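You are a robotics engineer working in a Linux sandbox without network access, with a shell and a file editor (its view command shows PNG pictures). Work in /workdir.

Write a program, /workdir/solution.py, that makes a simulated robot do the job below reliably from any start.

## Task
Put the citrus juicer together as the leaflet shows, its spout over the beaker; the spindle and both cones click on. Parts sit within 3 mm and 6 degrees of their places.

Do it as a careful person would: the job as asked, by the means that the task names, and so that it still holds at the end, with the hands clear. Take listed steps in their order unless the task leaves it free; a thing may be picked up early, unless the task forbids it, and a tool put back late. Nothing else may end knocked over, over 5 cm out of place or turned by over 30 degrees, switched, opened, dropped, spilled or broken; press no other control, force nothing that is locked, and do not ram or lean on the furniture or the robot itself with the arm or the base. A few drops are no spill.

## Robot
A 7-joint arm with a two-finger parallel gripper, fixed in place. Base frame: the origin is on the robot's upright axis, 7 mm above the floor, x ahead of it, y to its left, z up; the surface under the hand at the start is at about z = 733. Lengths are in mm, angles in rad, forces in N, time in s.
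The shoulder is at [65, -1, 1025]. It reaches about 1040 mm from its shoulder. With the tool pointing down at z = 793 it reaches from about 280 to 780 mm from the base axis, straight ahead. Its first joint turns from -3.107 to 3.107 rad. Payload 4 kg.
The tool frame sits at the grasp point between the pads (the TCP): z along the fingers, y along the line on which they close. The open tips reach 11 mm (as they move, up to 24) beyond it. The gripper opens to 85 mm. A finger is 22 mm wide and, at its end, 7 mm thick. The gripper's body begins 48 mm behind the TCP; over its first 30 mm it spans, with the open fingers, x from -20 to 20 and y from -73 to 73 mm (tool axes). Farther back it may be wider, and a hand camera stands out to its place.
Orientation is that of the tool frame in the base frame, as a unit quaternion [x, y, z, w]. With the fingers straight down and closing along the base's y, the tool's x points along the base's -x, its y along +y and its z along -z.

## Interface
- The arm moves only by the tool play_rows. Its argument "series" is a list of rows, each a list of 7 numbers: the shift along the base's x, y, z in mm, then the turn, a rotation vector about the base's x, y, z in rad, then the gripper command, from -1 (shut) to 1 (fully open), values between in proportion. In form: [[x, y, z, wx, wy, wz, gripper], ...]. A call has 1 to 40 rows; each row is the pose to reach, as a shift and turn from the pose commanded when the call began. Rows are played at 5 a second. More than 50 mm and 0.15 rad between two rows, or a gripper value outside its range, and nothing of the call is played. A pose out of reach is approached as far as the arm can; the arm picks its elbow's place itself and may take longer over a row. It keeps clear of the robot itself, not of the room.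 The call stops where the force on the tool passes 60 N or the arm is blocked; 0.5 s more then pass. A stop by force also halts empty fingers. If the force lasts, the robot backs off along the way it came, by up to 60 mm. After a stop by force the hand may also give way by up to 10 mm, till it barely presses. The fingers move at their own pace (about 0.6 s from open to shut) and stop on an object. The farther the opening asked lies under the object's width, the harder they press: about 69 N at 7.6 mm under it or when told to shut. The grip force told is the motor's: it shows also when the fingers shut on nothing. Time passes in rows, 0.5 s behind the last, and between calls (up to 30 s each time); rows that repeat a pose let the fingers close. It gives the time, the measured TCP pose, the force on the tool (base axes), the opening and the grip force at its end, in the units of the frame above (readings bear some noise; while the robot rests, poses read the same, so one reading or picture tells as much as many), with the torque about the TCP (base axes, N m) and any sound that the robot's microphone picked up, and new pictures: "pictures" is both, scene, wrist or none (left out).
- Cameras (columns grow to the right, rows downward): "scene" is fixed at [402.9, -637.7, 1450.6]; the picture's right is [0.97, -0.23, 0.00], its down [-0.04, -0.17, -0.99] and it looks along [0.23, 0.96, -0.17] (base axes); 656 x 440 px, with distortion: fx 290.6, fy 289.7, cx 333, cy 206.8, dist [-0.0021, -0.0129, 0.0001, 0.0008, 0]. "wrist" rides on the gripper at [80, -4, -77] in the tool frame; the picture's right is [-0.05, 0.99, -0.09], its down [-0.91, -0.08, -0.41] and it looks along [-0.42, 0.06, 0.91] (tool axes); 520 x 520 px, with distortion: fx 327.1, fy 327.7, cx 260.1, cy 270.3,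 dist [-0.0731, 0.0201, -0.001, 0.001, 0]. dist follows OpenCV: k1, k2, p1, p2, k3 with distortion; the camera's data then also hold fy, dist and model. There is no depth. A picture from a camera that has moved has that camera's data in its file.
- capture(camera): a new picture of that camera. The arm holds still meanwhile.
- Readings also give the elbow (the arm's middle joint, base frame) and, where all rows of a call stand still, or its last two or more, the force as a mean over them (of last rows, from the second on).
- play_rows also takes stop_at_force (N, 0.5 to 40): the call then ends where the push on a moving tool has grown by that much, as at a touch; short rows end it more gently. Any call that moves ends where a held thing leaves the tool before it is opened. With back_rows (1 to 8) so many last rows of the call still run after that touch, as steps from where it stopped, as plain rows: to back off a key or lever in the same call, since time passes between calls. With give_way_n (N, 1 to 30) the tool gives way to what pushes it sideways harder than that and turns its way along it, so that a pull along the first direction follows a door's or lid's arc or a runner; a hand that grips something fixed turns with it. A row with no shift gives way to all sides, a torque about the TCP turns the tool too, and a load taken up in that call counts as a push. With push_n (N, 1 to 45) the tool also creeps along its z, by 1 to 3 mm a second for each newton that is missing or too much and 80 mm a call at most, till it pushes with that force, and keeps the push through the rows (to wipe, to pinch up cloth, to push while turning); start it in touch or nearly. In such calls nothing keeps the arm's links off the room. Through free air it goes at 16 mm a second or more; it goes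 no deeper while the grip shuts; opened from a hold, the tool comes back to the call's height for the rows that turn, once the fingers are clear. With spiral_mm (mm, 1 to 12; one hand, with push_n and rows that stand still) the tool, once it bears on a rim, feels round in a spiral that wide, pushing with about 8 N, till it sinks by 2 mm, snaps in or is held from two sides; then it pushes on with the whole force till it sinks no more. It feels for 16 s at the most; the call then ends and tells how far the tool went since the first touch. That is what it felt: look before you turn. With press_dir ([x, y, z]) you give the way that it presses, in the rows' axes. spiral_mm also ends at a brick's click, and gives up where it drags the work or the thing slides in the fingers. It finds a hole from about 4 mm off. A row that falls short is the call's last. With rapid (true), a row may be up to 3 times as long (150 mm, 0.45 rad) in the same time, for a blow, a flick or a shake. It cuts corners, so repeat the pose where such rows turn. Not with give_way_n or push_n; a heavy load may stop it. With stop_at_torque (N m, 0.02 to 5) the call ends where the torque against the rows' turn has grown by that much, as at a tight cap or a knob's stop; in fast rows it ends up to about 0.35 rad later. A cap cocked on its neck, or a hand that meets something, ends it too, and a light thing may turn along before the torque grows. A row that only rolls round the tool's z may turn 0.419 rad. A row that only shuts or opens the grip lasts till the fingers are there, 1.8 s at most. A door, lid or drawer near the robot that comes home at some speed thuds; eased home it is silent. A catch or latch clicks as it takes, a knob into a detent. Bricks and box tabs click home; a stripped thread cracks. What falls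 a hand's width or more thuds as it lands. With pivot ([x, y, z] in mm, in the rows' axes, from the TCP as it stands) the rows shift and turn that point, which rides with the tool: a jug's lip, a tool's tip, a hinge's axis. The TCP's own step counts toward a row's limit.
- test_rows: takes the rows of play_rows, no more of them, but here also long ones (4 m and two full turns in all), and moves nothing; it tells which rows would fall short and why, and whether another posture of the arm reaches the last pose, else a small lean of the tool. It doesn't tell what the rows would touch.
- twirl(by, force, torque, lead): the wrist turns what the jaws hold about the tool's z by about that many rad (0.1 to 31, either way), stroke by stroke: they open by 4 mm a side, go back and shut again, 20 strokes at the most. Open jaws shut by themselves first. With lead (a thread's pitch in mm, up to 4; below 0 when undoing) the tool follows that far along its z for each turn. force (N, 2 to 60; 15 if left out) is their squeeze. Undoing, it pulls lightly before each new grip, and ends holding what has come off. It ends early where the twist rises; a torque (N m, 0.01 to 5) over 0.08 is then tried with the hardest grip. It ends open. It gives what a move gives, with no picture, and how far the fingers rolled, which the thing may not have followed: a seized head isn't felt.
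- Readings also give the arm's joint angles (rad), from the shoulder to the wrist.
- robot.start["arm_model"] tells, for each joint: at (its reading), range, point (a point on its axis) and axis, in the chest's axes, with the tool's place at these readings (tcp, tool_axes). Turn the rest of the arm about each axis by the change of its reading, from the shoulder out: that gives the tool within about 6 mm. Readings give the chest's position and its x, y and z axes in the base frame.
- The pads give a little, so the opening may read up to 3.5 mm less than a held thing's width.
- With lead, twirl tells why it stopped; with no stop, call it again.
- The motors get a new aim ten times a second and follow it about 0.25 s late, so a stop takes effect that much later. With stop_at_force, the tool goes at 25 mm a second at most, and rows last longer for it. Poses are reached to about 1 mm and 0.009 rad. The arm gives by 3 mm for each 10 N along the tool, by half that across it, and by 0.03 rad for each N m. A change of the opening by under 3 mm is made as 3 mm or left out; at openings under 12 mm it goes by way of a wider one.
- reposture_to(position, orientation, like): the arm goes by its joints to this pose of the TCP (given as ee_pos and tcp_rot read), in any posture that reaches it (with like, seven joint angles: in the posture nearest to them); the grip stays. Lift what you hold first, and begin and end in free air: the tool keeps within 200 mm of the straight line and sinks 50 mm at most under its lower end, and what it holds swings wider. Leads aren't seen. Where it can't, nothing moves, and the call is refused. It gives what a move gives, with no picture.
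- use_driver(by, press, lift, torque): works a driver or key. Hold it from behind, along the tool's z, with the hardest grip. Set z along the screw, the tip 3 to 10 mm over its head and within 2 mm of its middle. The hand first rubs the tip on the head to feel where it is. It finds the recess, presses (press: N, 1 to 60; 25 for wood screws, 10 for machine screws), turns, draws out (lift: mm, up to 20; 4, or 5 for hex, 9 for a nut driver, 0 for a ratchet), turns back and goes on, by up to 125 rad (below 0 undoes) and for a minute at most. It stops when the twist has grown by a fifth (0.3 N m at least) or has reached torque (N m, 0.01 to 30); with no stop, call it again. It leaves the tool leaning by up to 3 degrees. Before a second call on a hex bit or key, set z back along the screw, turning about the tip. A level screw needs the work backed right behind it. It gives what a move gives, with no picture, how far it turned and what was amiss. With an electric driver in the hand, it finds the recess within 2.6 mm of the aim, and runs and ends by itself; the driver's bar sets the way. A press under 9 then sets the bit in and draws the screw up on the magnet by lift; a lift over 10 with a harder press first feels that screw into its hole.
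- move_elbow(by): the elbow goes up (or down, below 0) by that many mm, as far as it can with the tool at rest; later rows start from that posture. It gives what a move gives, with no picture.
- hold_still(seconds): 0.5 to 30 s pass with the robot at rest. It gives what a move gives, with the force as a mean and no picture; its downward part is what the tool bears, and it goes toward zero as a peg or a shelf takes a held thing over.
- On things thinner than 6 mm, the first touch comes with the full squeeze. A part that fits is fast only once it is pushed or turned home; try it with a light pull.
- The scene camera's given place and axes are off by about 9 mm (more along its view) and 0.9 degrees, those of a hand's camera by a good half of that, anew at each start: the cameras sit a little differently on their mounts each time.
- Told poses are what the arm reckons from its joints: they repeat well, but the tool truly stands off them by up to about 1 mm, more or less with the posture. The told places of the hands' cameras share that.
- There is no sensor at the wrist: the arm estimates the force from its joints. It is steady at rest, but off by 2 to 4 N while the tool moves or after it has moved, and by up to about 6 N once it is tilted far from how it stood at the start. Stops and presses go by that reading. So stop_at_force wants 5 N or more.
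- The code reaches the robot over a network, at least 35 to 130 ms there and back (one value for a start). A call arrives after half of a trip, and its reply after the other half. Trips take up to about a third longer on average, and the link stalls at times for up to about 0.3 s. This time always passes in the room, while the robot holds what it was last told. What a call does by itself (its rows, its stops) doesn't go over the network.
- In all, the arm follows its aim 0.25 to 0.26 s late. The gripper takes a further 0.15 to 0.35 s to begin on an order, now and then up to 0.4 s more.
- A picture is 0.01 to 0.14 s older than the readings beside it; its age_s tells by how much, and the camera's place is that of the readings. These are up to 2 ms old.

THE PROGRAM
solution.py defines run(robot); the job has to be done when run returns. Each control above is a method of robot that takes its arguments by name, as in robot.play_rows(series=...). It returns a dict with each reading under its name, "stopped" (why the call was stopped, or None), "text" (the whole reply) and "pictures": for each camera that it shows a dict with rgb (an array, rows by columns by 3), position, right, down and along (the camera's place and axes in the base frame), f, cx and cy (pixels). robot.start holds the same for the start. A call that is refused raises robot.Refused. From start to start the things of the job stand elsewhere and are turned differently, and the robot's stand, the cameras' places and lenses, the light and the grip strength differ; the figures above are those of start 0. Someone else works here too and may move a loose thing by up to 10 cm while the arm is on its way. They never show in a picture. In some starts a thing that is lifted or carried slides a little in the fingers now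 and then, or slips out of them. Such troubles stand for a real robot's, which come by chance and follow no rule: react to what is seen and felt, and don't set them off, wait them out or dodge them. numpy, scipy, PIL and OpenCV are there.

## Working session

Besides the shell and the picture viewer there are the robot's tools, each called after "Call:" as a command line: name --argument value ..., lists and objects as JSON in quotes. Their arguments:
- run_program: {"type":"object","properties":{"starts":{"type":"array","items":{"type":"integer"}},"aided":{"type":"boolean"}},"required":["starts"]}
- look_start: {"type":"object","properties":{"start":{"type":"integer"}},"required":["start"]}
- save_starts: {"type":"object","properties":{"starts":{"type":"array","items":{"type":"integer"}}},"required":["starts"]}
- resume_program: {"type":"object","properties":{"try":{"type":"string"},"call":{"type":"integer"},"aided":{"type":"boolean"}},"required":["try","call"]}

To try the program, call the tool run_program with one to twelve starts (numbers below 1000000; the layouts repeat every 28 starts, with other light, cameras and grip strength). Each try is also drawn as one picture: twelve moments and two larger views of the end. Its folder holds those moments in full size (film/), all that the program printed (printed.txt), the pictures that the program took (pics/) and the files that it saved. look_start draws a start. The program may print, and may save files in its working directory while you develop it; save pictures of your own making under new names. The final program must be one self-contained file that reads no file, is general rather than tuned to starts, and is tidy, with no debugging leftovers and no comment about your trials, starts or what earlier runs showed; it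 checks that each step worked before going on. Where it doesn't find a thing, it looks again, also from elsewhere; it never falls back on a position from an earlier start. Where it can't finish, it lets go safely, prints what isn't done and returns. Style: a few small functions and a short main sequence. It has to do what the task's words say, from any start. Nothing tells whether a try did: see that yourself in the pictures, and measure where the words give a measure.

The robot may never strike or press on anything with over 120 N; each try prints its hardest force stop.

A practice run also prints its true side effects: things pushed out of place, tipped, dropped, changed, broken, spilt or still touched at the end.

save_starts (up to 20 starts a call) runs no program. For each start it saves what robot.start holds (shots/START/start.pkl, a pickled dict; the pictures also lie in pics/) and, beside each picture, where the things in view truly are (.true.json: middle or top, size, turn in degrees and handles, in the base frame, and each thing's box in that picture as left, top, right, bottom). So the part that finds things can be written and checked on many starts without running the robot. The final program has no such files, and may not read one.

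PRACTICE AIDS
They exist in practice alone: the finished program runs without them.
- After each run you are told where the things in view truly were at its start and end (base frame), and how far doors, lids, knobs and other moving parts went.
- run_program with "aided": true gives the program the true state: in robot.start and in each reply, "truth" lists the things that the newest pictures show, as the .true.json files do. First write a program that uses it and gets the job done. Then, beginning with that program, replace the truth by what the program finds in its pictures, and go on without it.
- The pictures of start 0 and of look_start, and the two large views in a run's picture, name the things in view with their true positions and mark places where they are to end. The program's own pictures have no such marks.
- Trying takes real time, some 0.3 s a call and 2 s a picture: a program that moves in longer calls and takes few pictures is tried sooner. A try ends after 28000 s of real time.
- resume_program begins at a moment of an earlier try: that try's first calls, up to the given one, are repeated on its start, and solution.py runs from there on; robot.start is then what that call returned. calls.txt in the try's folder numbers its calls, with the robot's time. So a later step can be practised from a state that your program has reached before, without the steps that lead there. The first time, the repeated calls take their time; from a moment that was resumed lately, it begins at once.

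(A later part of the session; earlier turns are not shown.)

```bash
cd /workdir && cat dev/build.sh && wc -l src/* && cat src/a_geometry.py src/b_shapes.py src/c_parts.py
```

```text
#!/bin/bash
cd /workdir; cat src/*.py > solution.py; [ "$1" = final ] || cat dev/wrap.py $2 >> solution.py; python -m py_compile solution.py; rm -rf __pycache__; wc -l solution.py
  103 src/a_geometry.py
   69 src/b_shapes.py
   67 src/c_parts.py
  247 src/d_vision.py
  164 src/e_arm.py
  285 src/f_scene.py
  303 src/g_job.py
 1238 total
"""Puts the citrus juicer together in the order of its leaflet.

Every part is modelled as solids of revolution and is found by matching their edges and colour
in the hand camera's pictures. Lengths are in mm, angles in rad, poses are 4x4 matrices.
"""
from contextlib import suppress
from copy import copy
from dataclasses import dataclass
from functools import cached_property

import cv2
import numpy as np
from scipy.optimize import least_squares
from scipy.spatial.transform import Rotation

X, Y, UP = np.eye(3)


class Trouble(Exception):
    """A step did not work."""


# ---------------------------------------------------------------- geometry

def pose_of(shift=(0, 0, 0), turn=(0, 0, 0)):
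    pose = np.eye(4)
    pose[:3, :3] = cv2.Rodrigues(np.array(turn, float))[0]
    pose[:3, 3] = shift
    return pose


def turned(pose, turn, about=None):
    about = pose[:3, 3] if about is None else about
    return pose_of(about, turn) @ pose_of(-about) @ pose


def shifted(pose, shifts):
    return [pose_of(shift) @ pose for shift in shifts]


def raised_to(pose, height):
    return pose_of(UP * max(height - pose[2, 3], 0)) @ pose


def apply(pose, points):
    return points @ pose[:3, :3].T + pose[:3, 3]


def turn_between(start, end):
    return Rotation.from_matrix(end[:3, :3] @ start[:3, :3].T).as_rotvec()


def swing(start, end):
    """The shortest turn that takes one unit vector to another."""
    normal = np.cross(start, end)
    sine = np.linalg.norm(normal)
    return normal / max(sine, 1e-9) * np.arctan2(sine, start @ end)


def tilt_of(pose):
    return np.linalg.norm(swing(pose[:3, 2], UP))


def is_lying(pose):
    return tilt_of(pose) > 1


def level(heading):
    return np.array([np.cos(heading), np.sin(heading), np.zeros_like(heading)]).T


def heading_of(vector):
    return np.arctan2(vector[1], vector[0])


def wrap(angle):
    return (angle + np.pi) % (2 * np.pi) - np.pi


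def all_round(count):
    return np.arange(count) * 2 * np.pi / count


def apart(one, other):
    return np.linalg.norm(one[:2, 3] - other[:2, 3])


def grid(half, step, rises=(0,)):
    """Shifts that fill a level square at each of the rises."""
    ticks = np.arange(-(half // step), half // step + 1) * step
    return np.array([(x, y, z) for z in rises for x in ticks for y in ticks], float)


def tilts(most, step):
    """Turns that tilt an upright thing every way, about a step apart."""
    return [tilt * axis for tilt in np.arange(0, most + step / 2, step)
            for axis in level(all_round(int(2 * np.pi * np.sin(tilt) / step) + 1))]


def ramp(value, low, high):
    return np.clip((value - low) / (high - low), 0, 1)


# ---------------------------------------------------------------- the parts

class Solid:
    """A solid of revolution, given by its anticlockwise outline of (radius, height) corners."""

    def __init__(self, colour, *corners, shift=(0, 0, 0), turn=(0, 0, 0)):
        self.colour, self.pose, self.radius = colour, pose_of(shift, turn), max(corners)[0]
        self.inverse = np.linalg.inv(self.pose)
        corners = np.array(corners, float)
        sides = np.roll(corners, -1, 0) - corners
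        lengths = np.linalg.norm(sides, axis=1)
        slopes = sides / lengths[:, None]
        self.rings = np.array([(*corner, angle, *before, *after)
                               for corner, before, after in zip(corners, np.roll(slopes, 1, 0), slopes)
                               for angle in all_round(int(10 * corner[0] ** 0.5))])
        counts = np.ceil(2 * lengths / self.radius ** 0.5)
        self.wall = np.array([(*(corner + side * (step + 0.5) / count), *slope)
                              for corner, side, slope, count in zip(corners, sides, slopes, counts)
                              for step in np.arange(count)])
        section = cv2.fillPoly(np.zeros((260, 160), np.uint8), [np.int32(corners * 2 + (0.5, 4.5))], 1)
        self.section = cv2.erode(section, np.ones((3, 3))) > 0
        z, r = np.random.default_rng(0).choice(np.argwhere(self.section) / 2 - (2, 0), 30).T
        self.core = self.points(r, z, 2.4 * np.arange(30))
        self.hull = self.points(*np.repeat(corners, 16, 0).T, np.tile(all_round(16), len(corners)))

    def points(self, r, z, angle):
        return apply(self.pose, level(angle) * r[:, None] + UP * z[:, None])

    def contains(self, points):
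        points = apply(self.inverse, points)
        rows = np.clip(points[..., 2] * 2 + 4.5, 0, 259).astype(int)
        columns = np.clip(np.hypot(points[..., 0], points[..., 1]) * 2 + 0.5, 0, 159).astype(int)
        return self.section[rows, columns]

    def edges(self, eye):
        """Short strokes along the creases, and along the silhouette as seen from eye."""
        eye = apply(self.inverse, eye)
        r, z, angle = self.rings.T[:3]
        sight = np.c_[z - eye[2], level(angle) @ eye - r]
        before, after = self.rings[:, 3:5], self.rings[:, 5:]
        edge = ((before * after).sum(1) < 0.7) | ((before * sight).sum(1) * (after * sight).sum(1) < 0)
        r, z, angle = self.rings[edge, :3].T
        strokes = [(self.points(r, z, angle), self.points(r, z, angle + 0.01))]
        r, z, dr, dz = self.wall.T
        cosine = (dz * r - dr * (z - eye[2])) / (dz * np.hypot(*eye[:2]) + 1e-9)
        r, z, dr, dz, cosine = np.c_[self.wall, cosine][(abs(cosine) < 1) & (r > 0)].T
        for angle in (heading_of(eye) + np.arccos(cosine), heading_of(eye) - np.arccos(cosine)):
            strokes.append((self.points(r, z, angle), self.points(r + dr, z + dz, angle)))
        return np.concatenate(strokes, 1)


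class Shape:
    """Solids and straight edges that are fixed to each other; those behind the screens don't show."""

    def __init__(self, *solids, lines=(), screens=()):
        self.solids, self.screens = solids, solids + screens
        beads = [np.linspace(*line, int(5 + np.linalg.norm(np.subtract(*line)) / 4)) for line in lines]
        self.strokes = [(line[:-1], line[1:]) for line in beads]
        self.hull = np.vstack([solid.hull for solid in solids])
        self.radius, self.height = solids[0].radius, self.hull[:, 2].max()

    def edges(self, eye):
        strokes = np.concatenate([solid.edges(eye) for solid in self.solids] + self.strokes, 1)
        rays = eye - strokes[0]
        rays /= np.linalg.norm(rays, axis=1)[:, None]
        steps = strokes[0][:, None] + rays[:, None] * np.linspace(1, 12, 56)[:, None] ** 2
        return strokes[:, ~np.any([solid.contains(steps).any(1) for solid in self.screens], axis=0)]


@dataclass(eq=False)
class Part:
    """A part at the nominal size. Its frame is in the middle of its foot."""
    name: str
    shape: Shape
    seat: tuple = (0, 0, 0)     # where it belongs, in the frame of the base
    guide: "Part" = None        # the part that it is lined up with
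    sink: float = 0             # how deep it goes in
    short: float = 2.2          # how far over its seat it may be let go
    width: float = 0            # between the fingers
    grip: float = 0             # height of the fingertips
    offset: float = 0           # of the grip from the axis
    squeeze: float = 85         # how far under the width the fingers are asked to go
    least_lean: float = -0.3    # of the fingers
    clicks: bool = False
    pointer: Shape = None       # what stands out from the round shape along x
    seated: Shape = None        # what shows of it in the juicer, if not all

    @property
    def shapes(self):
        return [self.shape, self.pointer] if self.pointer else [self.shape]


HOUSING = Solid("blue", (0, -0.9), (59.2, -0.9), (60.2, 81.4), (55.9, 97.4), (55.9, 105.5), (51.7, 105.5),
                (51.7, 97.4), (11, 97.4), (11, 115.5), (7, 115.5), (7, 97.4), (0, 97.4))
TRAY = Solid("black", (0, 0), (37, 0), (37, 6), (34.5, 6), (34.5, 11.5), (31.5, 11.5), (31.5, 6), (0, 6), shift=98 * X)
TRAY_SIDES = [((14, 58 * y, 6), (106, 36 * y, 6)) for y in (1, -1)]
NOTCH_SIDES = [((51.7, 7.1 * y, 105.5), (55.7, 7.7 * y, 105.5)) for y in (1, -1)]
PAN = Solid("metal", (0, 0), (29.8, 0), (30, 16), (26.8, 16), (26.8, 3.5), (0, 3.5))
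CUP = Solid("green", (0, 0.5), (24, 0.5), (27, 66), (24.5, 66), (22, 3), (0, 3))
SEAL = Solid("orange", (11.8, 0.8), (18, 0.8), (18, 9.8), (11.8, 9.8))
BLOCK = Solid("wood", (14, 20), (22, 20), (22, 24), (14, 24))
BASIN = Solid("pale", (12, 10), (46, 10), (46, 0), (50, 0), (50, 10), (64, 10), (64, 58), (61, 58), (61, 14),
              (14.7, 14), (14.7, 42), (11.7, 42))
SPOUT = Solid("pale", (0, 0), (5.5, 0), (5.5, 27), (4, 31), (0, 33), shift=(61.5, 0, 20), turn=1.72 * Y)
SIEVE = Solid("pale", (15.6, 0), (59.5, 0), (60, 23), (66, 23), (66, 26), (57.3, 26), (56.7, 3), (15.6, 3))
HUB = Solid("black", (7, 0), (13, 0), (13, 14), (7, 14))
BLADES = [Solid("black", (0, 12), (3, 12), (3, 50), (0, 50), shift=7 * UP, turn=x * np.pi / 2 * Y) for x in (1, -1)]
SMALL_DOME = Solid("green", (0, 0), (20.8, 0), (20.8, 9.5), (17.7, 19.5), (12, 30.5), (6.4, 38), (2, 42), (0, 42))
LARGE_DOME = Solid("orange", (0, 0), (28.8, 0), (28.8, 12.6), (23, 30), (17, 41), (8, 51.6), (2.5, 56), (0, 56))
BELL = Solid("pale", (0, 8), (64, 8), (64, 10), (56, 10), (52.5, 46.5), (40.5, 60), (0, 68.5))
KNOB = Solid("metal", (0, 69), (11.7, 69), (11.7, 84.8), (0, 84.8))


def stem(above):
    return Solid("black", (0, above), (6, above), (6, 81), (0, 81))


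BASE = Part("juicer base", Shape(HOUSING), pointer=Shape(TRAY, lines=TRAY_SIDES + NOTCH_SIDES, screens=(HOUSING,)))
DISH = Part("drip dish", Shape(PAN), (98, 0, 6.5), BASE, sink=5, width=60, grip=7)
BEAKER = Part("juice beaker", Shape(CUP), (98, 0, 10.5), DISH, sink=12, width=54, grip=42, squeeze=6)
RING = Part("seal ring", Shape(SEAL), (0, 0, 98), BASE, sink=18, short=15.3, width=8, grip=4, offset=14.2, least_lean=0.6)
SPINDLE = Part("drive spindle", Shape(stem(0)), (0, 0, 98), BASE, sink=18, short=5, width=12, grip=52, clicks=True,
               seated=Shape(stem(56)))
BOWL = Part("juice bowl", Shape(BASIN), (0, 0, 98), BASE, sink=8, width=29.5, grip=20,
            pointer=Shape(SPOUT, screens=(BASIN,)))
STRAINER = Part("pulp strainer", Shape(SIEVE), (0, 0, 133), BOWL, sink=23, short=15, width=10, grip=8, offset=61.3)
PADDLE = Part("pulp paddle", Shape(HUB), (0, 0, 140), SPINDLE, sink=40, width=26, grip=2,
              pointer=Shape(*BLADES, screens=(HUB,)))
LIME_CONE = Part("lime cone", Shape(SMALL_DOME), (0, 0, 155), SPINDLE, sink=25, short=5, width=42, grip=2, clicks=True)
ORANGE_CONE = Part("orange cone", Shape(LARGE_DOME), (0, 0, 155), LIME_CONE, sink=20, short=5, width=58, grip=2, clicks=True)
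COVER = Part("dust cover", Shape(BELL, KNOB), (0, 0, 153), STRAINER, sink=6, short=4, width=24, grip=71,
             seated=Shape(KNOB))
LEAFLET_ORDER = [DISH, BEAKER, RING, SPINDLE, BOWL, STRAINER, PADDLE, LIME_CONE, ORANGE_CONE, COVER]
SPINDLE_IN_BLOCK = Shape(stem(24), screens=(BLOCK,))
```

```bash
cd /workdir && cat src/d_vision.py src/e_arm.py
```

```text
# ---------------------------------------------------------------- seeing

LEVEL_SLACK = (5, 5, 0, 0, 0, 0)
FULL_SLACK = (3, 3, 3, 0.1, 0.1, 0.1)


@dataclass
class Calibration:
    """What has to be measured before parts can be told by their size."""
    mount: np.ndarray       # true pose of the hand camera in the frame of its told pose
    scale: float = 1.0      # size of the parts against the nominal size
    table: float = 740.0    # height of the table top
    cast: tuple = (0, 0, 0)  # logarithm of the colour in which grey shows


def told_pose(picture):
    pose = np.eye(4)
    pose[:3] = np.transpose([picture[key] for key in ("right", "down", "along", "position")])
    return pose


class View:
    """One picture of the hand camera, less what the given convex bodies cover."""

    def __init__(self, picture, calibration, bodies):
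        self.lens, self.calibration, self.told = picture, calibration, told_pose(picture)
        self.image = cv2.GaussianBlur(picture["rgb"].astype(np.float32), (0, 0), 0.7)
        self.free = np.pad(np.ones(np.subtract(self.image.shape[:2], 8), np.uint8), 4)
        for body in bodies:
            self.hide(body)
        slope = (cv2.Sobel(self.image, -1, 1, 0) + 1j * cv2.Sobel(self.image, -1, 0, 1)) / 8
        power, doubled = (abs(slope) ** 2).sum(2), (slope ** 2).sum(2)
        self.grain = max(np.sqrt(np.median(power)), 0.7)
        real, imaginary, power = (cv2.GaussianBlur(layer, (0, 0), 0.8) for layer in (doubled.real, doubled.imag, power))
        self.edge_field = (real + 1j * imaginary) / (power + (2.5 * self.grain) ** 2)

    @cached_property
    def colours(self):
        red, green, blue = (np.log(self.image + 8) - self.calibration.cast).transpose(2, 0, 1)
        light = np.log(self.image.max(2) + 8)
        light -= np.median(light[self.free > 0])
        shares = {"blue": ramp(np.minimum(blue, green + 0.1) - red, 0.04, 0.2),
                  "green": ramp(green - blue, 0.15, 0.4) * ramp(green - red, -0.1, 0.05),
                  "orange": ramp(red - blue, 0.35, 0.7) * ramp(red - green, 0.05, 0.25),
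                  "wood": ramp(red - blue, 0.1, 0.28) * ramp(light, 0, 0.3),
                  "metal": ramp(abs(red - blue), 0.4, 0.2),
                  "pale": ramp(abs(red - blue), 0.4, 0.2) * ramp(light, -0.8, -0.1),
                  "black": ramp(light, -0.1, -0.5)}
        return {name: np.uint8(share * 255) for name, share in shares.items()}

    def blurred(self):
        """The same view with wider edges, for a rough search."""
        view, field = copy(self), self.edge_field
        real, imaginary, size = (cv2.GaussianBlur(layer, (0, 0), 3) for layer in (field.real, field.imag, abs(field)))
        view.edge_field = (real + 1j * imaginary) / (size + 0.15)
        return view

    def camera(self):
        return self.told @ self.calibration.mount

    def project(self, points):
        camera, lens = self.camera(), self.lens
        local = (points - camera[:3, 3]) @ camera[:3, :3]
        depth = np.maximum(local[..., 2], 1)
        x, y = local[..., 0] / depth, local[..., 1] / depth
        k1, k2, p1, p2, _ = lens["dist"]
        r2 = np.minimum(x * x + y * y, 2.5)
        radial = 1 + k1 * r2 + k2 * r2 * r2 + 2 * np.clip(p1 * y + p2 * x, -0.01, 0.01)
        return np.stack([lens["f"] * (x * radial + p2 * r2) + lens["cx"],
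                         lens["fy"] * (y * radial + p1 * r2) + lens["cy"]], -1)

    def pixels(self, pose, points, shifts=0):
        """Where points of a shape at that pose show in the picture."""
        return self.project(apply(pose, points * self.calibration.scale) + shifts)

    def index(self, pixels):
        height, width = self.free.shape
        return (np.clip(pixels[..., 1] + 0.5, 0, height - 1).astype(int),
                np.clip(pixels[..., 0] + 0.5, 0, width - 1).astype(int))

    def share_of(self, shape, pose):
        return self.free[self.index(self.pixels(pose, shape.hull))].mean()

    def hide(self, body):
        outline = cv2.convexHull(np.int32(self.project(body)))
        cv2.fillConvexPoly(self.free, outline, 0)
        cv2.polylines(self.free, [outline], True, 0, 7)

    def outline(self, shapes, pose):
        """The edge points of shapes that are in sight: in their frame, as pixels, and their normals."""
        eye = apply(np.linalg.inv(pose), self.camera()[:3, 3]) / self.calibration.scale
        strokes = np.concatenate([shape.edges(eye) for shape in shapes], 1)
        pixels, ends = self.pixels(pose, strokes)
        normals = (ends - pixels)[:, ::-1] * (1, -1)
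        return strokes[0], pixels, normals / (np.linalg.norm(normals, axis=1)[:, None] + 1e-9)

    def agreement(self, shape, pose, shifts):
        """For the edges and for each solid's colour, at each shift of the pose: the points that match and that show."""
        points, _, normals = self.outline([shape], pose)
        some = slice(0, None, len(points) // 70 + 1)
        where = self.index(self.pixels(pose, points[some], shifts[:, None]))
        votes = [((self.edge_field[where] * (normals[some] @ (1, -1j)) ** 2).real, self.free[where])]
        for solid in shape.screens:
            where = self.index(self.pixels(pose, solid.core, shifts[:, None]))
            votes.append((self.colours[solid.colour][where] / 255, self.free[where] * 4))
        return [((match * shown).sum(1), shown.sum(1)) for match, shown in votes]

    def pairs(self, shapes, pose, reach):
        """Outline points, each with the picture's edge about within reach pixels, a normal and a weight."""
        points, pixels, normals = self.outline(shapes, pose)
        offsets = np.arange(-2 * reach - 1, 2 * reach + 1.1, 0.5)
        lines = np.float32(pixels[:, None] + offsets[:, None] * normals[:, None])
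        colours = cv2.remap(self.image, lines, None, cv2.INTER_CUBIC)
        slope = np.linalg.norm(colours[:, 2:] - colours[:, :-2], axis=2)
        before, here, after = slope[:, :-2], slope[:, 1:-1], slope[:, 2:]
        peaks = (here >= before) & (here > after) & (here > 2.5 * self.grain)
        merit = peaks * np.sqrt(here) * np.exp(-0.5 * (offsets[2:-2] / reach) ** 2)
        best = np.arange(len(points)), merit.argmax(1)
        bend = np.minimum(before[best] - 2 * here[best] + after[best], -1e-6)
        found = pixels + normals * (offsets[2:-2][best[1]] + (before[best] - after[best]) / bend / 4)[:, None]
        weights = here[best] / np.hypot(here[best], 6 * self.grain)
        keep = peaks.any(1) & (self.free[self.index(pixels)] > 0)
        return points[keep], found[keep], normals[keep], weights[keep]

    def misfit(self, pose, pairs):
        """Distances in pixels between outline points and their edges, with outliers toned down."""
        points, found, normals, weights = pairs
        gaps = ((self.pixels(pose, points) - found) * normals).sum(1)
        return weights * np.sign(gaps) * np.sqrt(np.log1p((gaps / 0.5) ** 2))


def best_first(entries):
    return sorted(entries, key=lambda entry: -entry[0])


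def likeness(shape, views, pose, shifts):
    """A score of up to 1 for each shift of the pose."""
    results = [view.agreement(shape, pose, shifts) for view in views
               if view.free[view.index(view.pixels(pose, shape.hull[::23], shifts[::47, None]))].any()]
    if not results:
        return np.zeros(len(shifts))
    edges, *colours = (matched / (shown + 15) for matched, shown in np.sum(results, axis=0))
    return edges * np.prod(colours, axis=0) ** (1 / len(colours))


def search(shape, views, poses, shifts):
    """Each pose at its best shift, with its score; the best comes first."""
    found, batches = [], np.array_split(shifts, len(shifts) // 3000 + 1)
    for pose in poses:
        scores = np.concatenate([likeness(shape, views, pose, batch) for batch in batches])
        found.append((scores.max(), pose_of(shifts[scores.argmax()]) @ pose))
    return best_first(found)


def refine(shapes, views, pose, slack, frame=None):
    """Fits a pose to the edges; slack is about how far it may shift along and turn about frame's axes."""
    frame = pose_of(pose[:3, 3]) if frame is None else frame
    start, steps = np.linalg.inv(frame) @ pose, np.zeros(6)

    def moved(steps):
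        return frame @ pose_of(*(steps * slack).reshape(2, 3)) @ start

    def misfit(steps):
        return np.concatenate([4 * steps] + [view.misfit(moved(steps), pair) for view, pair in zip(views, pairs)])

    for reach in (3, 2, 1.5, 1):
        pairs = [view.pairs(shapes, moved(steps), reach) for view in views]
        steps = least_squares(misfit, steps, max_nfev=15).x
    return moved(steps)


def closeness(shapes, views, pose):
    """The share of the outline that lies right on an edge."""
    near, shown = 0, 15
    for view in views:
        points, found, _, weights = view.pairs(shapes, pose, 1)
        near += weights @ np.exp(-((view.pixels(pose, points) - found) ** 2).sum(1))
        shown += view.free[view.index(view.outline(shapes, pose)[1])].sum()
    return near / shown


def best_heading(pointer, views, pose):
    """Turns a pose about its own axis till its pointer matches."""
    poses = [pose @ pose_of(turn=UP * angle) for angle in all_round(240)]
    return search(pointer, views, poses, grid(0, 1))[0][1]


def best_fits(shapes, views, poses, slack, frame=None):
    poses = [refine(shapes, views, pose, slack, frame) for pose in poses]
    return best_first([(closeness(shapes, views, pose), pose) for pose in poses])


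def match(shapes, views, poses, shifts, slack=LEVEL_SLACK):
    """The closest fit of a round shape and its pointer, if any, near one of the poses, and its score."""
    rough = [pose for score, pose in search(shapes[0], views, poses, shifts)[:8] if score > 0.08]
    if not rough:
        return 0.0, poses[0]
    fits = best_fits(shapes[:1], views, rough, slack)
    fits[0] = best_fits(shapes[:1], views, shifted(fits[0][1], grid(2.5, 2.5)), slack)[0]
    for pointer in shapes[1:]:
        fits = best_fits(shapes, views, [best_heading(pointer, views, pose) for _, pose in fits[:4]], (*slack[:5], 0.1))
    score, pose = fits[0]
    return score * ramp(likeness(shapes[-1], views, pose, grid(0, 1))[0], 0, 0.12), pose


def colour_cast(views):
    tones = np.log(np.vstack([view.image[::8, ::8].reshape(-1, 3) for view in views]) + 8)
    tones -= tones.mean(1, keepdims=True)
    return np.median(tones[np.ptp(tones, axis=1) < 0.3], axis=0)


def calibrate(views, base):
    """Fits the camera's mount, the table's height and the parts' size to views of the base, and matches it."""
    calibration, pairs = views[0].calibration, []
    for view in views:
        sight = view.camera()[:3, 3] - apply(base, 100 * UP)
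        shifts = np.vstack([grid(24, 1.5) + sight * share for share in np.linspace(-0.16, 0.16, 17)])
        alone = search(BASE.shape, [view], [base], shifts)[0][1]
        alone = refine([BASE.shape], [view], alone, (10, 10, 20, 0.02, 0.02, 0))
        pairs.append(view.pairs([BASE.shape], alone, 1.5))

    def adopt(values):
        calibration.mount = pose_of(3 * values[:3], 0.006 * values[3:6])
        calibration.table, calibration.scale = values[8:10]
        return pose_of(values[6:9], UP * values[10])

    def misfit(values):
        pose = adopt(values)
        return np.concatenate([values[:6]] + [view.misfit(pose, pair) for view, pair in zip(views, pairs)])

    def settle(values, shapes):
        for reach in (2, 1.5, 1):
            pairs[:] = [view.pairs(shapes, adopt(values), reach) for view in views]
            values = least_squares(misfit, values, x_scale="jac", max_nfev=30).x
        return values

    values = least_squares(misfit, np.r_[np.zeros(6), base[:3, 3], 1, 0], x_scale="jac", max_nfev=60).x
    fits = []
    for growth in (-0.08, -0.05, -0.02, 0):     # the rim's inner and outer edges are easily confused
        fitted = settle(values + np.r_[np.zeros(8), -105 * growth, growth, 0], [BASE.shape])
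        fitted[10] = heading_of(best_heading(BASE.pointer, views, adopt(fitted))[:, 0])
        fitted = settle(fitted, BASE.shapes)
        fits.append((closeness(BASE.shapes, views, adopt(fitted)), fitted))
    score, values = best_first(fits)[0]
    return score, adopt(values)


# ---------------------------------------------------------------- the arm

SHOULDER = np.array([62.0, 0, 1025])
LEAST_SPAN = 270        # from the shoulder to the wrist
FULL_SPAN = 722
FULL_BEND = 1.95        # of the wrist
FULL_BEARING = 1.76     # of the wrist, where it nears the mast of the robot
FULL_TWIST = 2.75       # of the last joint


def fingertip(opening):
    """How far the fingers reach beyond the TCP."""
    return np.sqrt(57 ** 2 - (opening / 2 - 5) ** 2) - 32.5


def hand_bodies(opening):
    """The fingers, their links, the gripper's body and the cameras, as point sets in the tool frame."""
    half, tip = opening / 2, fingertip(opening)
    finger = [((-11, half, tip), (11, half + 7, tip - 12)), ((-11, half, tip - 12), (11, half + 14, tip - 40)),
              ((-19, half, tip - 40), (19, half + 30, tip - 60)), ((-20, 0, -48), (20, 45 + half / 2, -90))]
    boxes = [np.multiply(box, (1, side, 1)) for box in finger for side in (1, -1)]
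    boxes += [((-38, -38, -70), (38, 38, -160)), ((62, -16, -80), (96, 16, -115)),
              ((-67, -21, -85), (-35, 21, -125)), ((30, -46, -135), (68, 46, -165))]
    return [np.stack(np.meshgrid(*np.linspace(*box, 3).T), -1).reshape(-1, 3) for box in boxes]


def bearing(position):
    return heading_of(position - SHOULDER)


def distance_out(position):
    return np.linalg.norm((position - SHOULDER)[..., :2], axis=-1)


def wrist(tool):
    return apply(tool, -310 * UP)


def wrist_span(tool):
    return np.linalg.norm(wrist(tool) - SHOULDER)


def wrist_bend(tool):
    """How far the tool is bent down from the line of the forearm, with the elbow up."""
    reach = wrist(tool) - SHOULDER
    span, outward = np.linalg.norm(reach), level(heading_of(reach))
    forearm = np.arcsin(reach[2] / span) - np.arccos(np.clip((span ** 2 + 314 ** 2 - 421 ** 2) / (628 * span), -1, 1))
    return wrap(forearm - np.arctan2(tool[2, 2], tool[:3, 2] @ outward))


def pointing_down(position, heading, lean=0.0):
    """A tool pose with the camera's side toward heading, and the fingers leaning that way."""
    return pose_of(position, UP * heading) @ pose_of(turn=-lean * Y) @ pose_of(turn=np.pi * X)


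def within_reach(tool, about=None):
    """Leans the tool outward, inward or aside as far as the arm needs."""
    toward = bearing(tool[:3, 3])
    for _ in range(60):
        span = wrist_span(tool)
        outward = np.sign(span - np.clip(span, LEAST_SPAN, FULL_SPAN)) or wrist_bend(tool) > FULL_BEND
        aside = bearing(wrist(tool)) > FULL_BEARING
        if not (outward or aside):
            break
        tool = turned(tool, 0.02 * (outward * level(toward - np.pi / 2) + aside * level(toward)), about)
    return tool


def to_polar(tool, twist=0.0):
    """Distance, bearing, height, twist of the last joint (the one near that given) and lean of a tool pose."""
    lean, toward = swing(-UP, tool[:3, 2]), bearing(tool[:3, 3])
    twist += wrap(heading_of(turned(tool, -lean)[:, 0]) - toward - twist)
    return np.array([distance_out(tool[:3, 3]), toward, tool[2, 3], twist, *lean])


def from_polar(distance, toward, height, twist, *lean):
    position = SHOULDER * (1, 1, 0) + distance * level(toward) + height * UP
    return turned(pointing_down(position, toward + twist), lean)


def eased_path(start, end):
    """Poses between two polar poses, round the shoulder, in steps that the arm can take."""
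    for count in range(1, 400, 2):
        shares = 0.5 - 0.5 * np.cos(np.linspace(0, np.pi, count + 1))
        path = [within_reach(from_polar(*(start + share * (end - start)))) for share in shares]
        if all(np.linalg.norm((b - a)[:3, 3]) < 40 and np.linalg.norm(turn_between(a, b)) < 0.14
               for a, b in zip(path, path[1:])):
            break
    return path[1:]


class Arm:
    def __init__(self, robot):
        self.robot, self.reply, self.opening, self.clicked = robot, robot.start, 85, False
        self.camera = np.linalg.inv(self.tool) @ told_pose(robot.start["pictures"]["wrist"])

    @property
    def tool(self):
        return pose_of(self.reply["ee_pos"], Rotation.from_quat(self.reply["tcp_rot"]).as_rotvec())

    @property
    def width(self):
        return self.reply["gripper_width"]

    def play(self, path, **options):
        """Goes through the poses; tells whether a touch ended it."""
        start = self.tool
        for first in range(0, len(path), 40):
            piece = path[first:first + 40]
            rows = [np.r_[(pose - start)[:3, 3], turn_between(start, pose), self.opening / 42.5 - 1].tolist()
                    for pose in piece]
            self.reply, start = self.robot.play_rows(series=rows, **options), piece[-1]
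            self.clicked |= any(line.startswith("heard") and ("snap" in line or "click" in line)
                                for line in self.reply["text"].splitlines())
            if "as much as was asked" in self.reply["text"]:
                return True
            if self.reply["stopped"] or "out of reach" in self.reply["text"]:
                raise Trouble(self.reply["stopped"] or "a pose is out of reach")
        return False

    def go(self, *poses, **options):
        """Moves through free air by way of the poses and comes to rest."""
        stops = [to_polar(self.tool, self.reply["joint angles"][6])] + [to_polar(pose) for pose in poses]
        path = [pose for start, end in zip(stops, stops[1:]) for pose in eased_path(start, end)]
        self.play(path + path[-1:] * 2, **options)

    def go_gently(self, tool):
        """Moves among the parts, where the hand should touch nothing."""
        self.go(tool, stop_at_force=12)
        if np.linalg.norm((tool - self.tool)[:3, 3]) > 5:
            raise Trouble("the hand met something on its way")

    def feel_down(self, depth, force=8, step=2.0):
        """Goes straight down till a touch; gives the depth that is left."""
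        start = self.tool
        depths = np.linspace(0, depth, int(abs(depth) / step) + 2)[1:]
        self.play([pose_of(-UP * down) @ start for down in depths], stop_at_force=force)
        return depth - (start - self.tool)[2, 3]

    def stand_up(self):
        """Takes the posture that all moves are planned from: elbow up, wrist untwisted, high over the table."""
        for toward in (float(np.clip(bearing(self.tool[:3, 3]), -1.5, 1.5)), 0.0):
            tool = from_polar(500, toward, SHOULDER[2] + 125, 0, 0, 0, 0)
            with suppress(self.robot.Refused):
                self.reply = self.robot.reposture_to(position=tool[:3, 3].tolist(), like=[toward, 0.5, 0, 0.9, 0, 1.75, 0],
                                                     orientation=Rotation.from_matrix(tool[:3, :3]).as_quat().tolist())
                return

    def straighten(self):
        """Brings the elbow back up where it has drifted aside."""
        if abs(self.reply["joint angles"][2]) > 0.5:
            with suppress(self.robot.Refused):
                self.reply = self.robot.move_elbow(by=300)

    def viewpoint(self, target, twist, lean, distance=0.0):
        """The tool pose from which the camera has the target before it at that distance."""
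        sight = apply(self.camera, distance * np.array([0, -0.2, 1]))
        return within_reach(pointing_down(target, bearing(target) + twist, lean) @ pose_of(-sight), target)

    def set_fingers(self, opening):
        self.opening = float(np.clip(opening, 0, 85))
        self.play([self.tool] * 4)
```

```bash
cd /workdir && cat src/f_scene.py
```

```text
# ---------------------------------------------------------------- keeping track of the parts

FOUND = 0.4     # least score of a match
STANCES = [(2.5, 0.1, 200), (1.3, 0.45, 280), (0, -0.1, 220),       # twist, lean and distance of the camera
           (0, 0.7, 240), (-1.3, 0, 200), (-2.5, 0.3, 280)]         # for the close views of the base


class Scene:
    """Where the parts are: loose, in the hand or fitted."""

    def __init__(self, arm):
        self.arm, self.calibration = arm, Calibration(np.eye(4))
        self.poses, self.fitted = {}, [BASE]
        self.homes = {}     # where each part last lay on the table
        self.held, self.in_hand = None, None

    @property
    def scale(self):
        return self.calibration.scale

    @property
    def table(self):
        return self.calibration.table

    @property
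    def loose(self):
        return [part for part in LEAFLET_ORDER if part not in self.fitted and part is not self.held]

    @property
    def anchor(self):
        """The uppermost wide part of the juicer."""
        return [part for part in self.fitted if part.shape.radius > 50][-1]

    def others(self, part):
        return [other for other in self.poses if other is not part]

    def body(self, part, pose=None):
        hull = np.vstack([shape.hull for shape in part.shapes])
        return apply(self.poses[part] if pose is None else pose, hull * self.scale)

    def middle(self, part):
        """Of what shows of the part in the juicer."""
        return apply(self.poses[part], (part.seated or part.shape).hull.mean(0) * self.scale)

    def on_table(self, part, pose, spot):
        """The pose shifted so that the part rests on the table, with its middle over the spot."""
        body = apply(pose, part.shape.hull * self.scale)
        return pose_of((*(spot - body.mean(0))[:2], self.table - body[:, 2].min())) @ pose

    def top_of(self, parts):
        return max((self.body(part)[:, 2].max() for part in parts), default=self.table + 200)

    def seat(self, part):
        seat = self.poses[BASE] @ pose_of(np.multiply(part.seat, self.scale), UP * np.pi / 2 * (part is PADDLE))
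        if part.guide is not BASE:
            seat[:2, 3] = self.poses[part.guide][:2, 3]
        return seat

    def obstacles(self, parts, among=None):
        """Upright cylinders round the parts, as rows of x, y, radius and top; a fence of thin ones round a place."""
        rows = []
        for part in parts:
            for solid in sum((shape.solids for shape in part.shapes), ()):
                points = apply(self.poses[part], solid.hull * self.scale)
                middle, radius = cv2.minEnclosingCircle(np.float32(points[:, :2]))
                if among is not None and np.linalg.norm(among[:2] - middle) < radius:
                    rows.extend(np.insert(points, 2, 4, axis=1))
                else:
                    rows.append((*middle, radius, points[:, 2].max()))
        return np.array(rows)

    def way_over(self, tool):
        """Up and across, to above a tool pose and above all the parts."""
        points = np.vstack(hand_bodies(0) + ([self.body(self.held, self.in_hand)] if self.held else [40 * UP]))
        hang = max(pose[2, 3] - apply(pose, points)[:, 2].min() for pose in (tool, self.arm.tool))
        start, end = (raised_to(pose, self.top_of(self.poses) + hang + 25) for pose in (self.arm.tool, tool))
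        return raised_to(start, end[2, 3]), raised_to(end, start[2, 3]), end

    def look(self, *way):
        self.arm.go(*way, pictures="wrist")
        fingers = [apply(self.arm.tool, body) for body in hand_bodies(self.arm.width)[:8]]
        view = View(self.arm.reply["pictures"]["wrist"], self.calibration, fingers)
        if self.held:
            self.see_held(view)
        return view

    def look_down(self, eye):
        self.arm.opening = 85
        view = self.look(*self.way_over(self.arm.viewpoint(eye, 0, 0.35)))
        self.arm.straighten()
        return view

    def look_round(self, position, height):
        """From above and from three sides, since a spout may hide and a flat top may glare."""
        sides = level(bearing(position) + np.array([1, 3, 5]) * np.pi / 3)
        return [self.look_down(position + height * (UP + 0.22 * side)) for side in sides]

    def sweep(self, bearings, distance):
        if abs(bearings[-1] - bearing(self.arm.tool[:3, 3])) < abs(bearings[0] - bearing(self.arm.tool[:3, 3])):
            bearings = bearings[::-1]
        return [self.look_down(from_polar(distance, toward, self.table + 470, 0, 0, 0, 0)[:3, 3]) for toward in bearings]

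    def tiles(self, middle, radius):
        return [pose_of((middle + shift) * (1, 1, 0) + UP * self.table) for shift in grid(radius, 80)
                if np.linalg.norm(shift) <= radius + 40 and 190 < distance_out(middle + shift) < 980]

    def find_base(self, views):
        """Finds the base in the views, adds close ones and calibrates on them."""
        shifts = grid(40, 3, (-24, 0, 24))
        score, base = best_first([search(BASE.shape, [view], self.tiles(view.told[:3, 3], 320), shifts)[0]
                                  for view in views])[0]
        if score < 0.2:
            return score, base
        base[2, 3] = self.table
        views += [self.look(self.arm.viewpoint(apply(base, 100 * UP), *stance)) for stance in STANCES]
        return calibrate([view for view in views if view.share_of(BASE.shape, base) > 0.8], base)

    def survey(self):
        """Finds the base and the other parts round it."""
        for distance in (640, 540, 720):
            self.calibration = Calibration(np.eye(4))
            views = self.sweep(np.linspace(-1.6, 1.6, 8), distance)
            self.calibration.cast = colour_cast(views)
            score, base = self.find_base(views)
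            if score > FOUND:
                self.poses[BASE] = base
                return self.identify(views, {part: self.tiles(base[:3, 3], 560) for part in self.loose})
        raise Trouble("the juicer base is nowhere to be seen")

    def best_match(self, part, views, tiles, from_afar):
        if part is SPINDLE:
            return match([SPINDLE_IN_BLOCK], views, [tile @ pose_of(4 * UP) for tile in tiles], grid(40, 2))
        return match([part.shape] if part is BOWL and from_afar else part.shapes, views, tiles, grid(40, 2))

    def match_fallen(self, part, views, place):
        """The best fit of a part that lies any way up round a place, on the table or on other parts."""
        shape = part.shape
        middle, step = shape.hull.mean(0) * self.scale, min(12 / np.hypot(shape.radius, shape.height / 2), 0.3)
        poses = [self.on_table(part, pose_of(turn=tilt), place)
                 for tilt in tilts(2.2 if shape.height > 1.5 * shape.radius else 0.9, step)]
        shifts = np.vstack([grid(210, 5), grid(90, 5, np.arange(10, self.top_of(self.fitted) - self.table, 10))])
        rough = search(shape, [view.blurred() for view in views], poses, shifts)[:20]
        poses = [turned(pose, pose[:3, :3] @ tilt, apply(pose, middle))
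                 for _, pose in rough for tilt in tilts(0.6 * step, 0.3 * step)]
        score, pose = match(part.shapes, views, poses, grid(6, 2, range(-6, 7, 2)), FULL_SLACK)
        return score - 0.2 * (part is SPINDLE), pose    # many a dark edge looks like a plain rod

    def identify(self, views, places, from_afar=True):
        """Looks for each part at its places on the table; gives the scores of those that it found."""
        matches = [(*self.best_match(part, views, tiles, from_afar), part) for part, tiles in places.items()]
        scores = {}
        for score, pose, part in best_first(matches):
            taken = self.obstacles([*self.fitted, *scores])
            if score > FOUND and all(np.linalg.norm(taken[:, :2] - pose[:2, 3], axis=1) > taken[:, 2]):
                self.poses[part] = self.homes[part] = pose
                scores[part] = score
        return scores

    def find_nearby(self, part):
        """Looks for a part and its neighbours round the place where it was last."""
        place, disturbed = self.poses[part][:3, 3], self.poses[part] is not self.homes.get(part)
        views = self.look_round(place * (1, 1, 0) + UP * self.table, 330)
        shown = [other for other in self.loose if other in self.poses and
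                 (other is part or max(view.share_of(other.shape, self.poses[other]) for view in views) > 0.8)]
        places = {other: self.tiles(self.poses[other][:3, 3], 160) for other in shown}
        scores = self.identify(views, places, from_afar=False)
        if disturbed or part not in scores:
            score, pose = self.match_fallen(part, views, place)
            self.checked = [scores.get(part, 0), score, pose, pose]
            if score > max(FOUND, 1.15 * scores.get(part, 0)):
                self.poses[part], scores[part] = pose, score
        return part in scores

    def find_on_juicer(self, part):
        """Looks for a part in its seat, or caught above it."""
        seat, shapes = self.seat(part), [part.seated] if part.seated else part.shapes
        views = self.look_round(seat[:3, 3], 230)
        score, pose = match(shapes, views, [seat], grid(0, 1), (2, 2, 3, 0.02, 0.02, 0))
        step = 0.22 if part is RING else 0.1
        tilted = [turned(seat, tilt) for tilt in tilts(3 * step, step)]
        other_score, other_pose = match(shapes, views, tilted, grid(9, 1.5, range(3, part.sink + 12, 3)), FULL_SLACK)
        self.checked = [score, other_score]
        if part is COVER:
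            self.touch_up(ORANGE_CONE, views)
        if 0.9 * other_score > score:
            score, pose = other_score, other_pose
        if score > FOUND:
            self.poses[part] = pose
        self.checked += [pose, seat]
        return score > FOUND

    def is_seated(self, part):
        pose, seat = self.poses[part], self.seat(part)
        rise = abs(pose - seat)[2, 3] + tilt_of(pose) * (part.seated or part.shape).radius
        return apart(pose, seat) < 4 and rise < 3 + 4 * part.clicks

    def check_seated(self, part):
        if not (self.find_on_juicer(part) and self.is_seated(part)):
            raise Trouble(f"the {part.name} is not in its seat")

    def accept(self, part):
        """From now on the part belongs to the juicer."""
        seat = self.seat(part)
        seat[:2, 3] = self.middle(part)[:2]
        self.poses[part] = seat
        self.fitted.append(part)

    def locate(self, part):
        """Looks for a loose part where it was last, and all over the table if it has gone."""
        if part in self.poses and apart(self.poses[part], self.seat(part)) < 20 and self.find_on_juicer(part):
            return
        if part in self.poses and self.find_nearby(part) or self.find_on_juicer(part):
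            return
        base = self.poses[BASE][:3, 3]
        for distance in (640, 480):
            views = self.sweep(np.clip(bearing(base) + np.linspace(-0.8, 0.8, 5), -1.7, 1.7), distance)
            if part not in self.identify(views, {other: self.tiles(base, 640) for other in self.loose}):
                score, pose = best_first([self.match_fallen(part, [view], view.told[:3, 3]) for view in views])[0]
                if score < FOUND:
                    continue
                self.poses[part] = pose
            if self.find_nearby(part):
                return
        raise Trouble(f"the {part.name} is nowhere to be seen")

    def locate_juicer(self):
        anchor, last = self.anchor, self.poses[self.anchor]
        views = self.look_round(apply(last, UP * anchor.shape.height), 270)
        score, pose = match(anchor.shapes, views, shifted(last, grid(80, 80)), grid(40, 2))
        if score < 0.3:
            raise Trouble("the juicer is nowhere to be seen")
        self.move_juicer(pose @ np.linalg.inv(last))

    def track(self, part, shape, view):
        """The level shift of a part from where it was last seen, if it is still about there."""
        last = self.poses[part]
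        score, pose = match([shape], [view], shifted(last, grid(7.5, 1.5)), grid(0, 1))
        self.track_score = score
        if score < 0.3:
            raise Trouble(f"the {part.name} is not where it was")
        return pose @ np.linalg.inv(last)

    def track_juicer(self, view, guide):
        landmark = guide if guide is DISH else self.anchor
        self.move_juicer(self.track(landmark, landmark.shape, view))
        if guide is not landmark:
            self.touch_up(guide, [view])

    def touch_up(self, part, views):
        self.poses[part] = refine([part.seated or part.shape], views, self.poses[part], (1, 1, 0, 0, 0, 0))

    def move_juicer(self, motion):
        for part in self.fitted:
            self.poses[part] = motion @ self.poses[part]

    def gap(self):
        """How high the held part is over its seat."""
        return (self.arm.tool @ self.in_hand - self.seat(self.held))[2, 3]

    def fingers_fit(self, part):
        return abs(part.width * self.scale - 1 - self.arm.width) < 3.5

    def release(self):
        self.poses[self.held], self.held = self.arm.tool @ self.in_hand, None

    def see_held(self, view):
        """Measures how the held part sits in the fingers, and leaves it out of the view."""
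        if not self.fingers_fit(self.held):
            raise Trouble(f"the {self.held.name} is not in the fingers")
        part, tool = self.held, self.arm.tool
        pads = tool @ pose_of(UP * (fingertip(self.arm.width) - 11))
        pads = turned(pads, swing(pads[:3, 2], -UP))
        pose = tool @ self.in_hand
        slack = (1, 1, 2, 0.03, 0.03, 0.05 * (part is PADDLE))
        if part is RING:
            poses, slack = shifted(pose, grid(3, 1.5)), (1, 1, 0, 0, 0, 0)
        else:
            droops = np.linspace(-0.35, 0.35, 29) if part is STRAINER else [0]
            poses = [turned(pose, pads[:3, 0] * droop, pads[:3, 3]) for droop in droops]
            poses = [pose] + [slid for _, slid in search(part.shape, [view], poses, UP * np.arange(-12, 4, 0.5)[:, None])[:6]]
        self.held_score, pose = best_fits(part.shapes, [view], poses, slack, pads)[0]
        self.in_hand = np.linalg.inv(tool) @ pose
        view.hide(apply(pose, part.shape.hull * self.scale))
```

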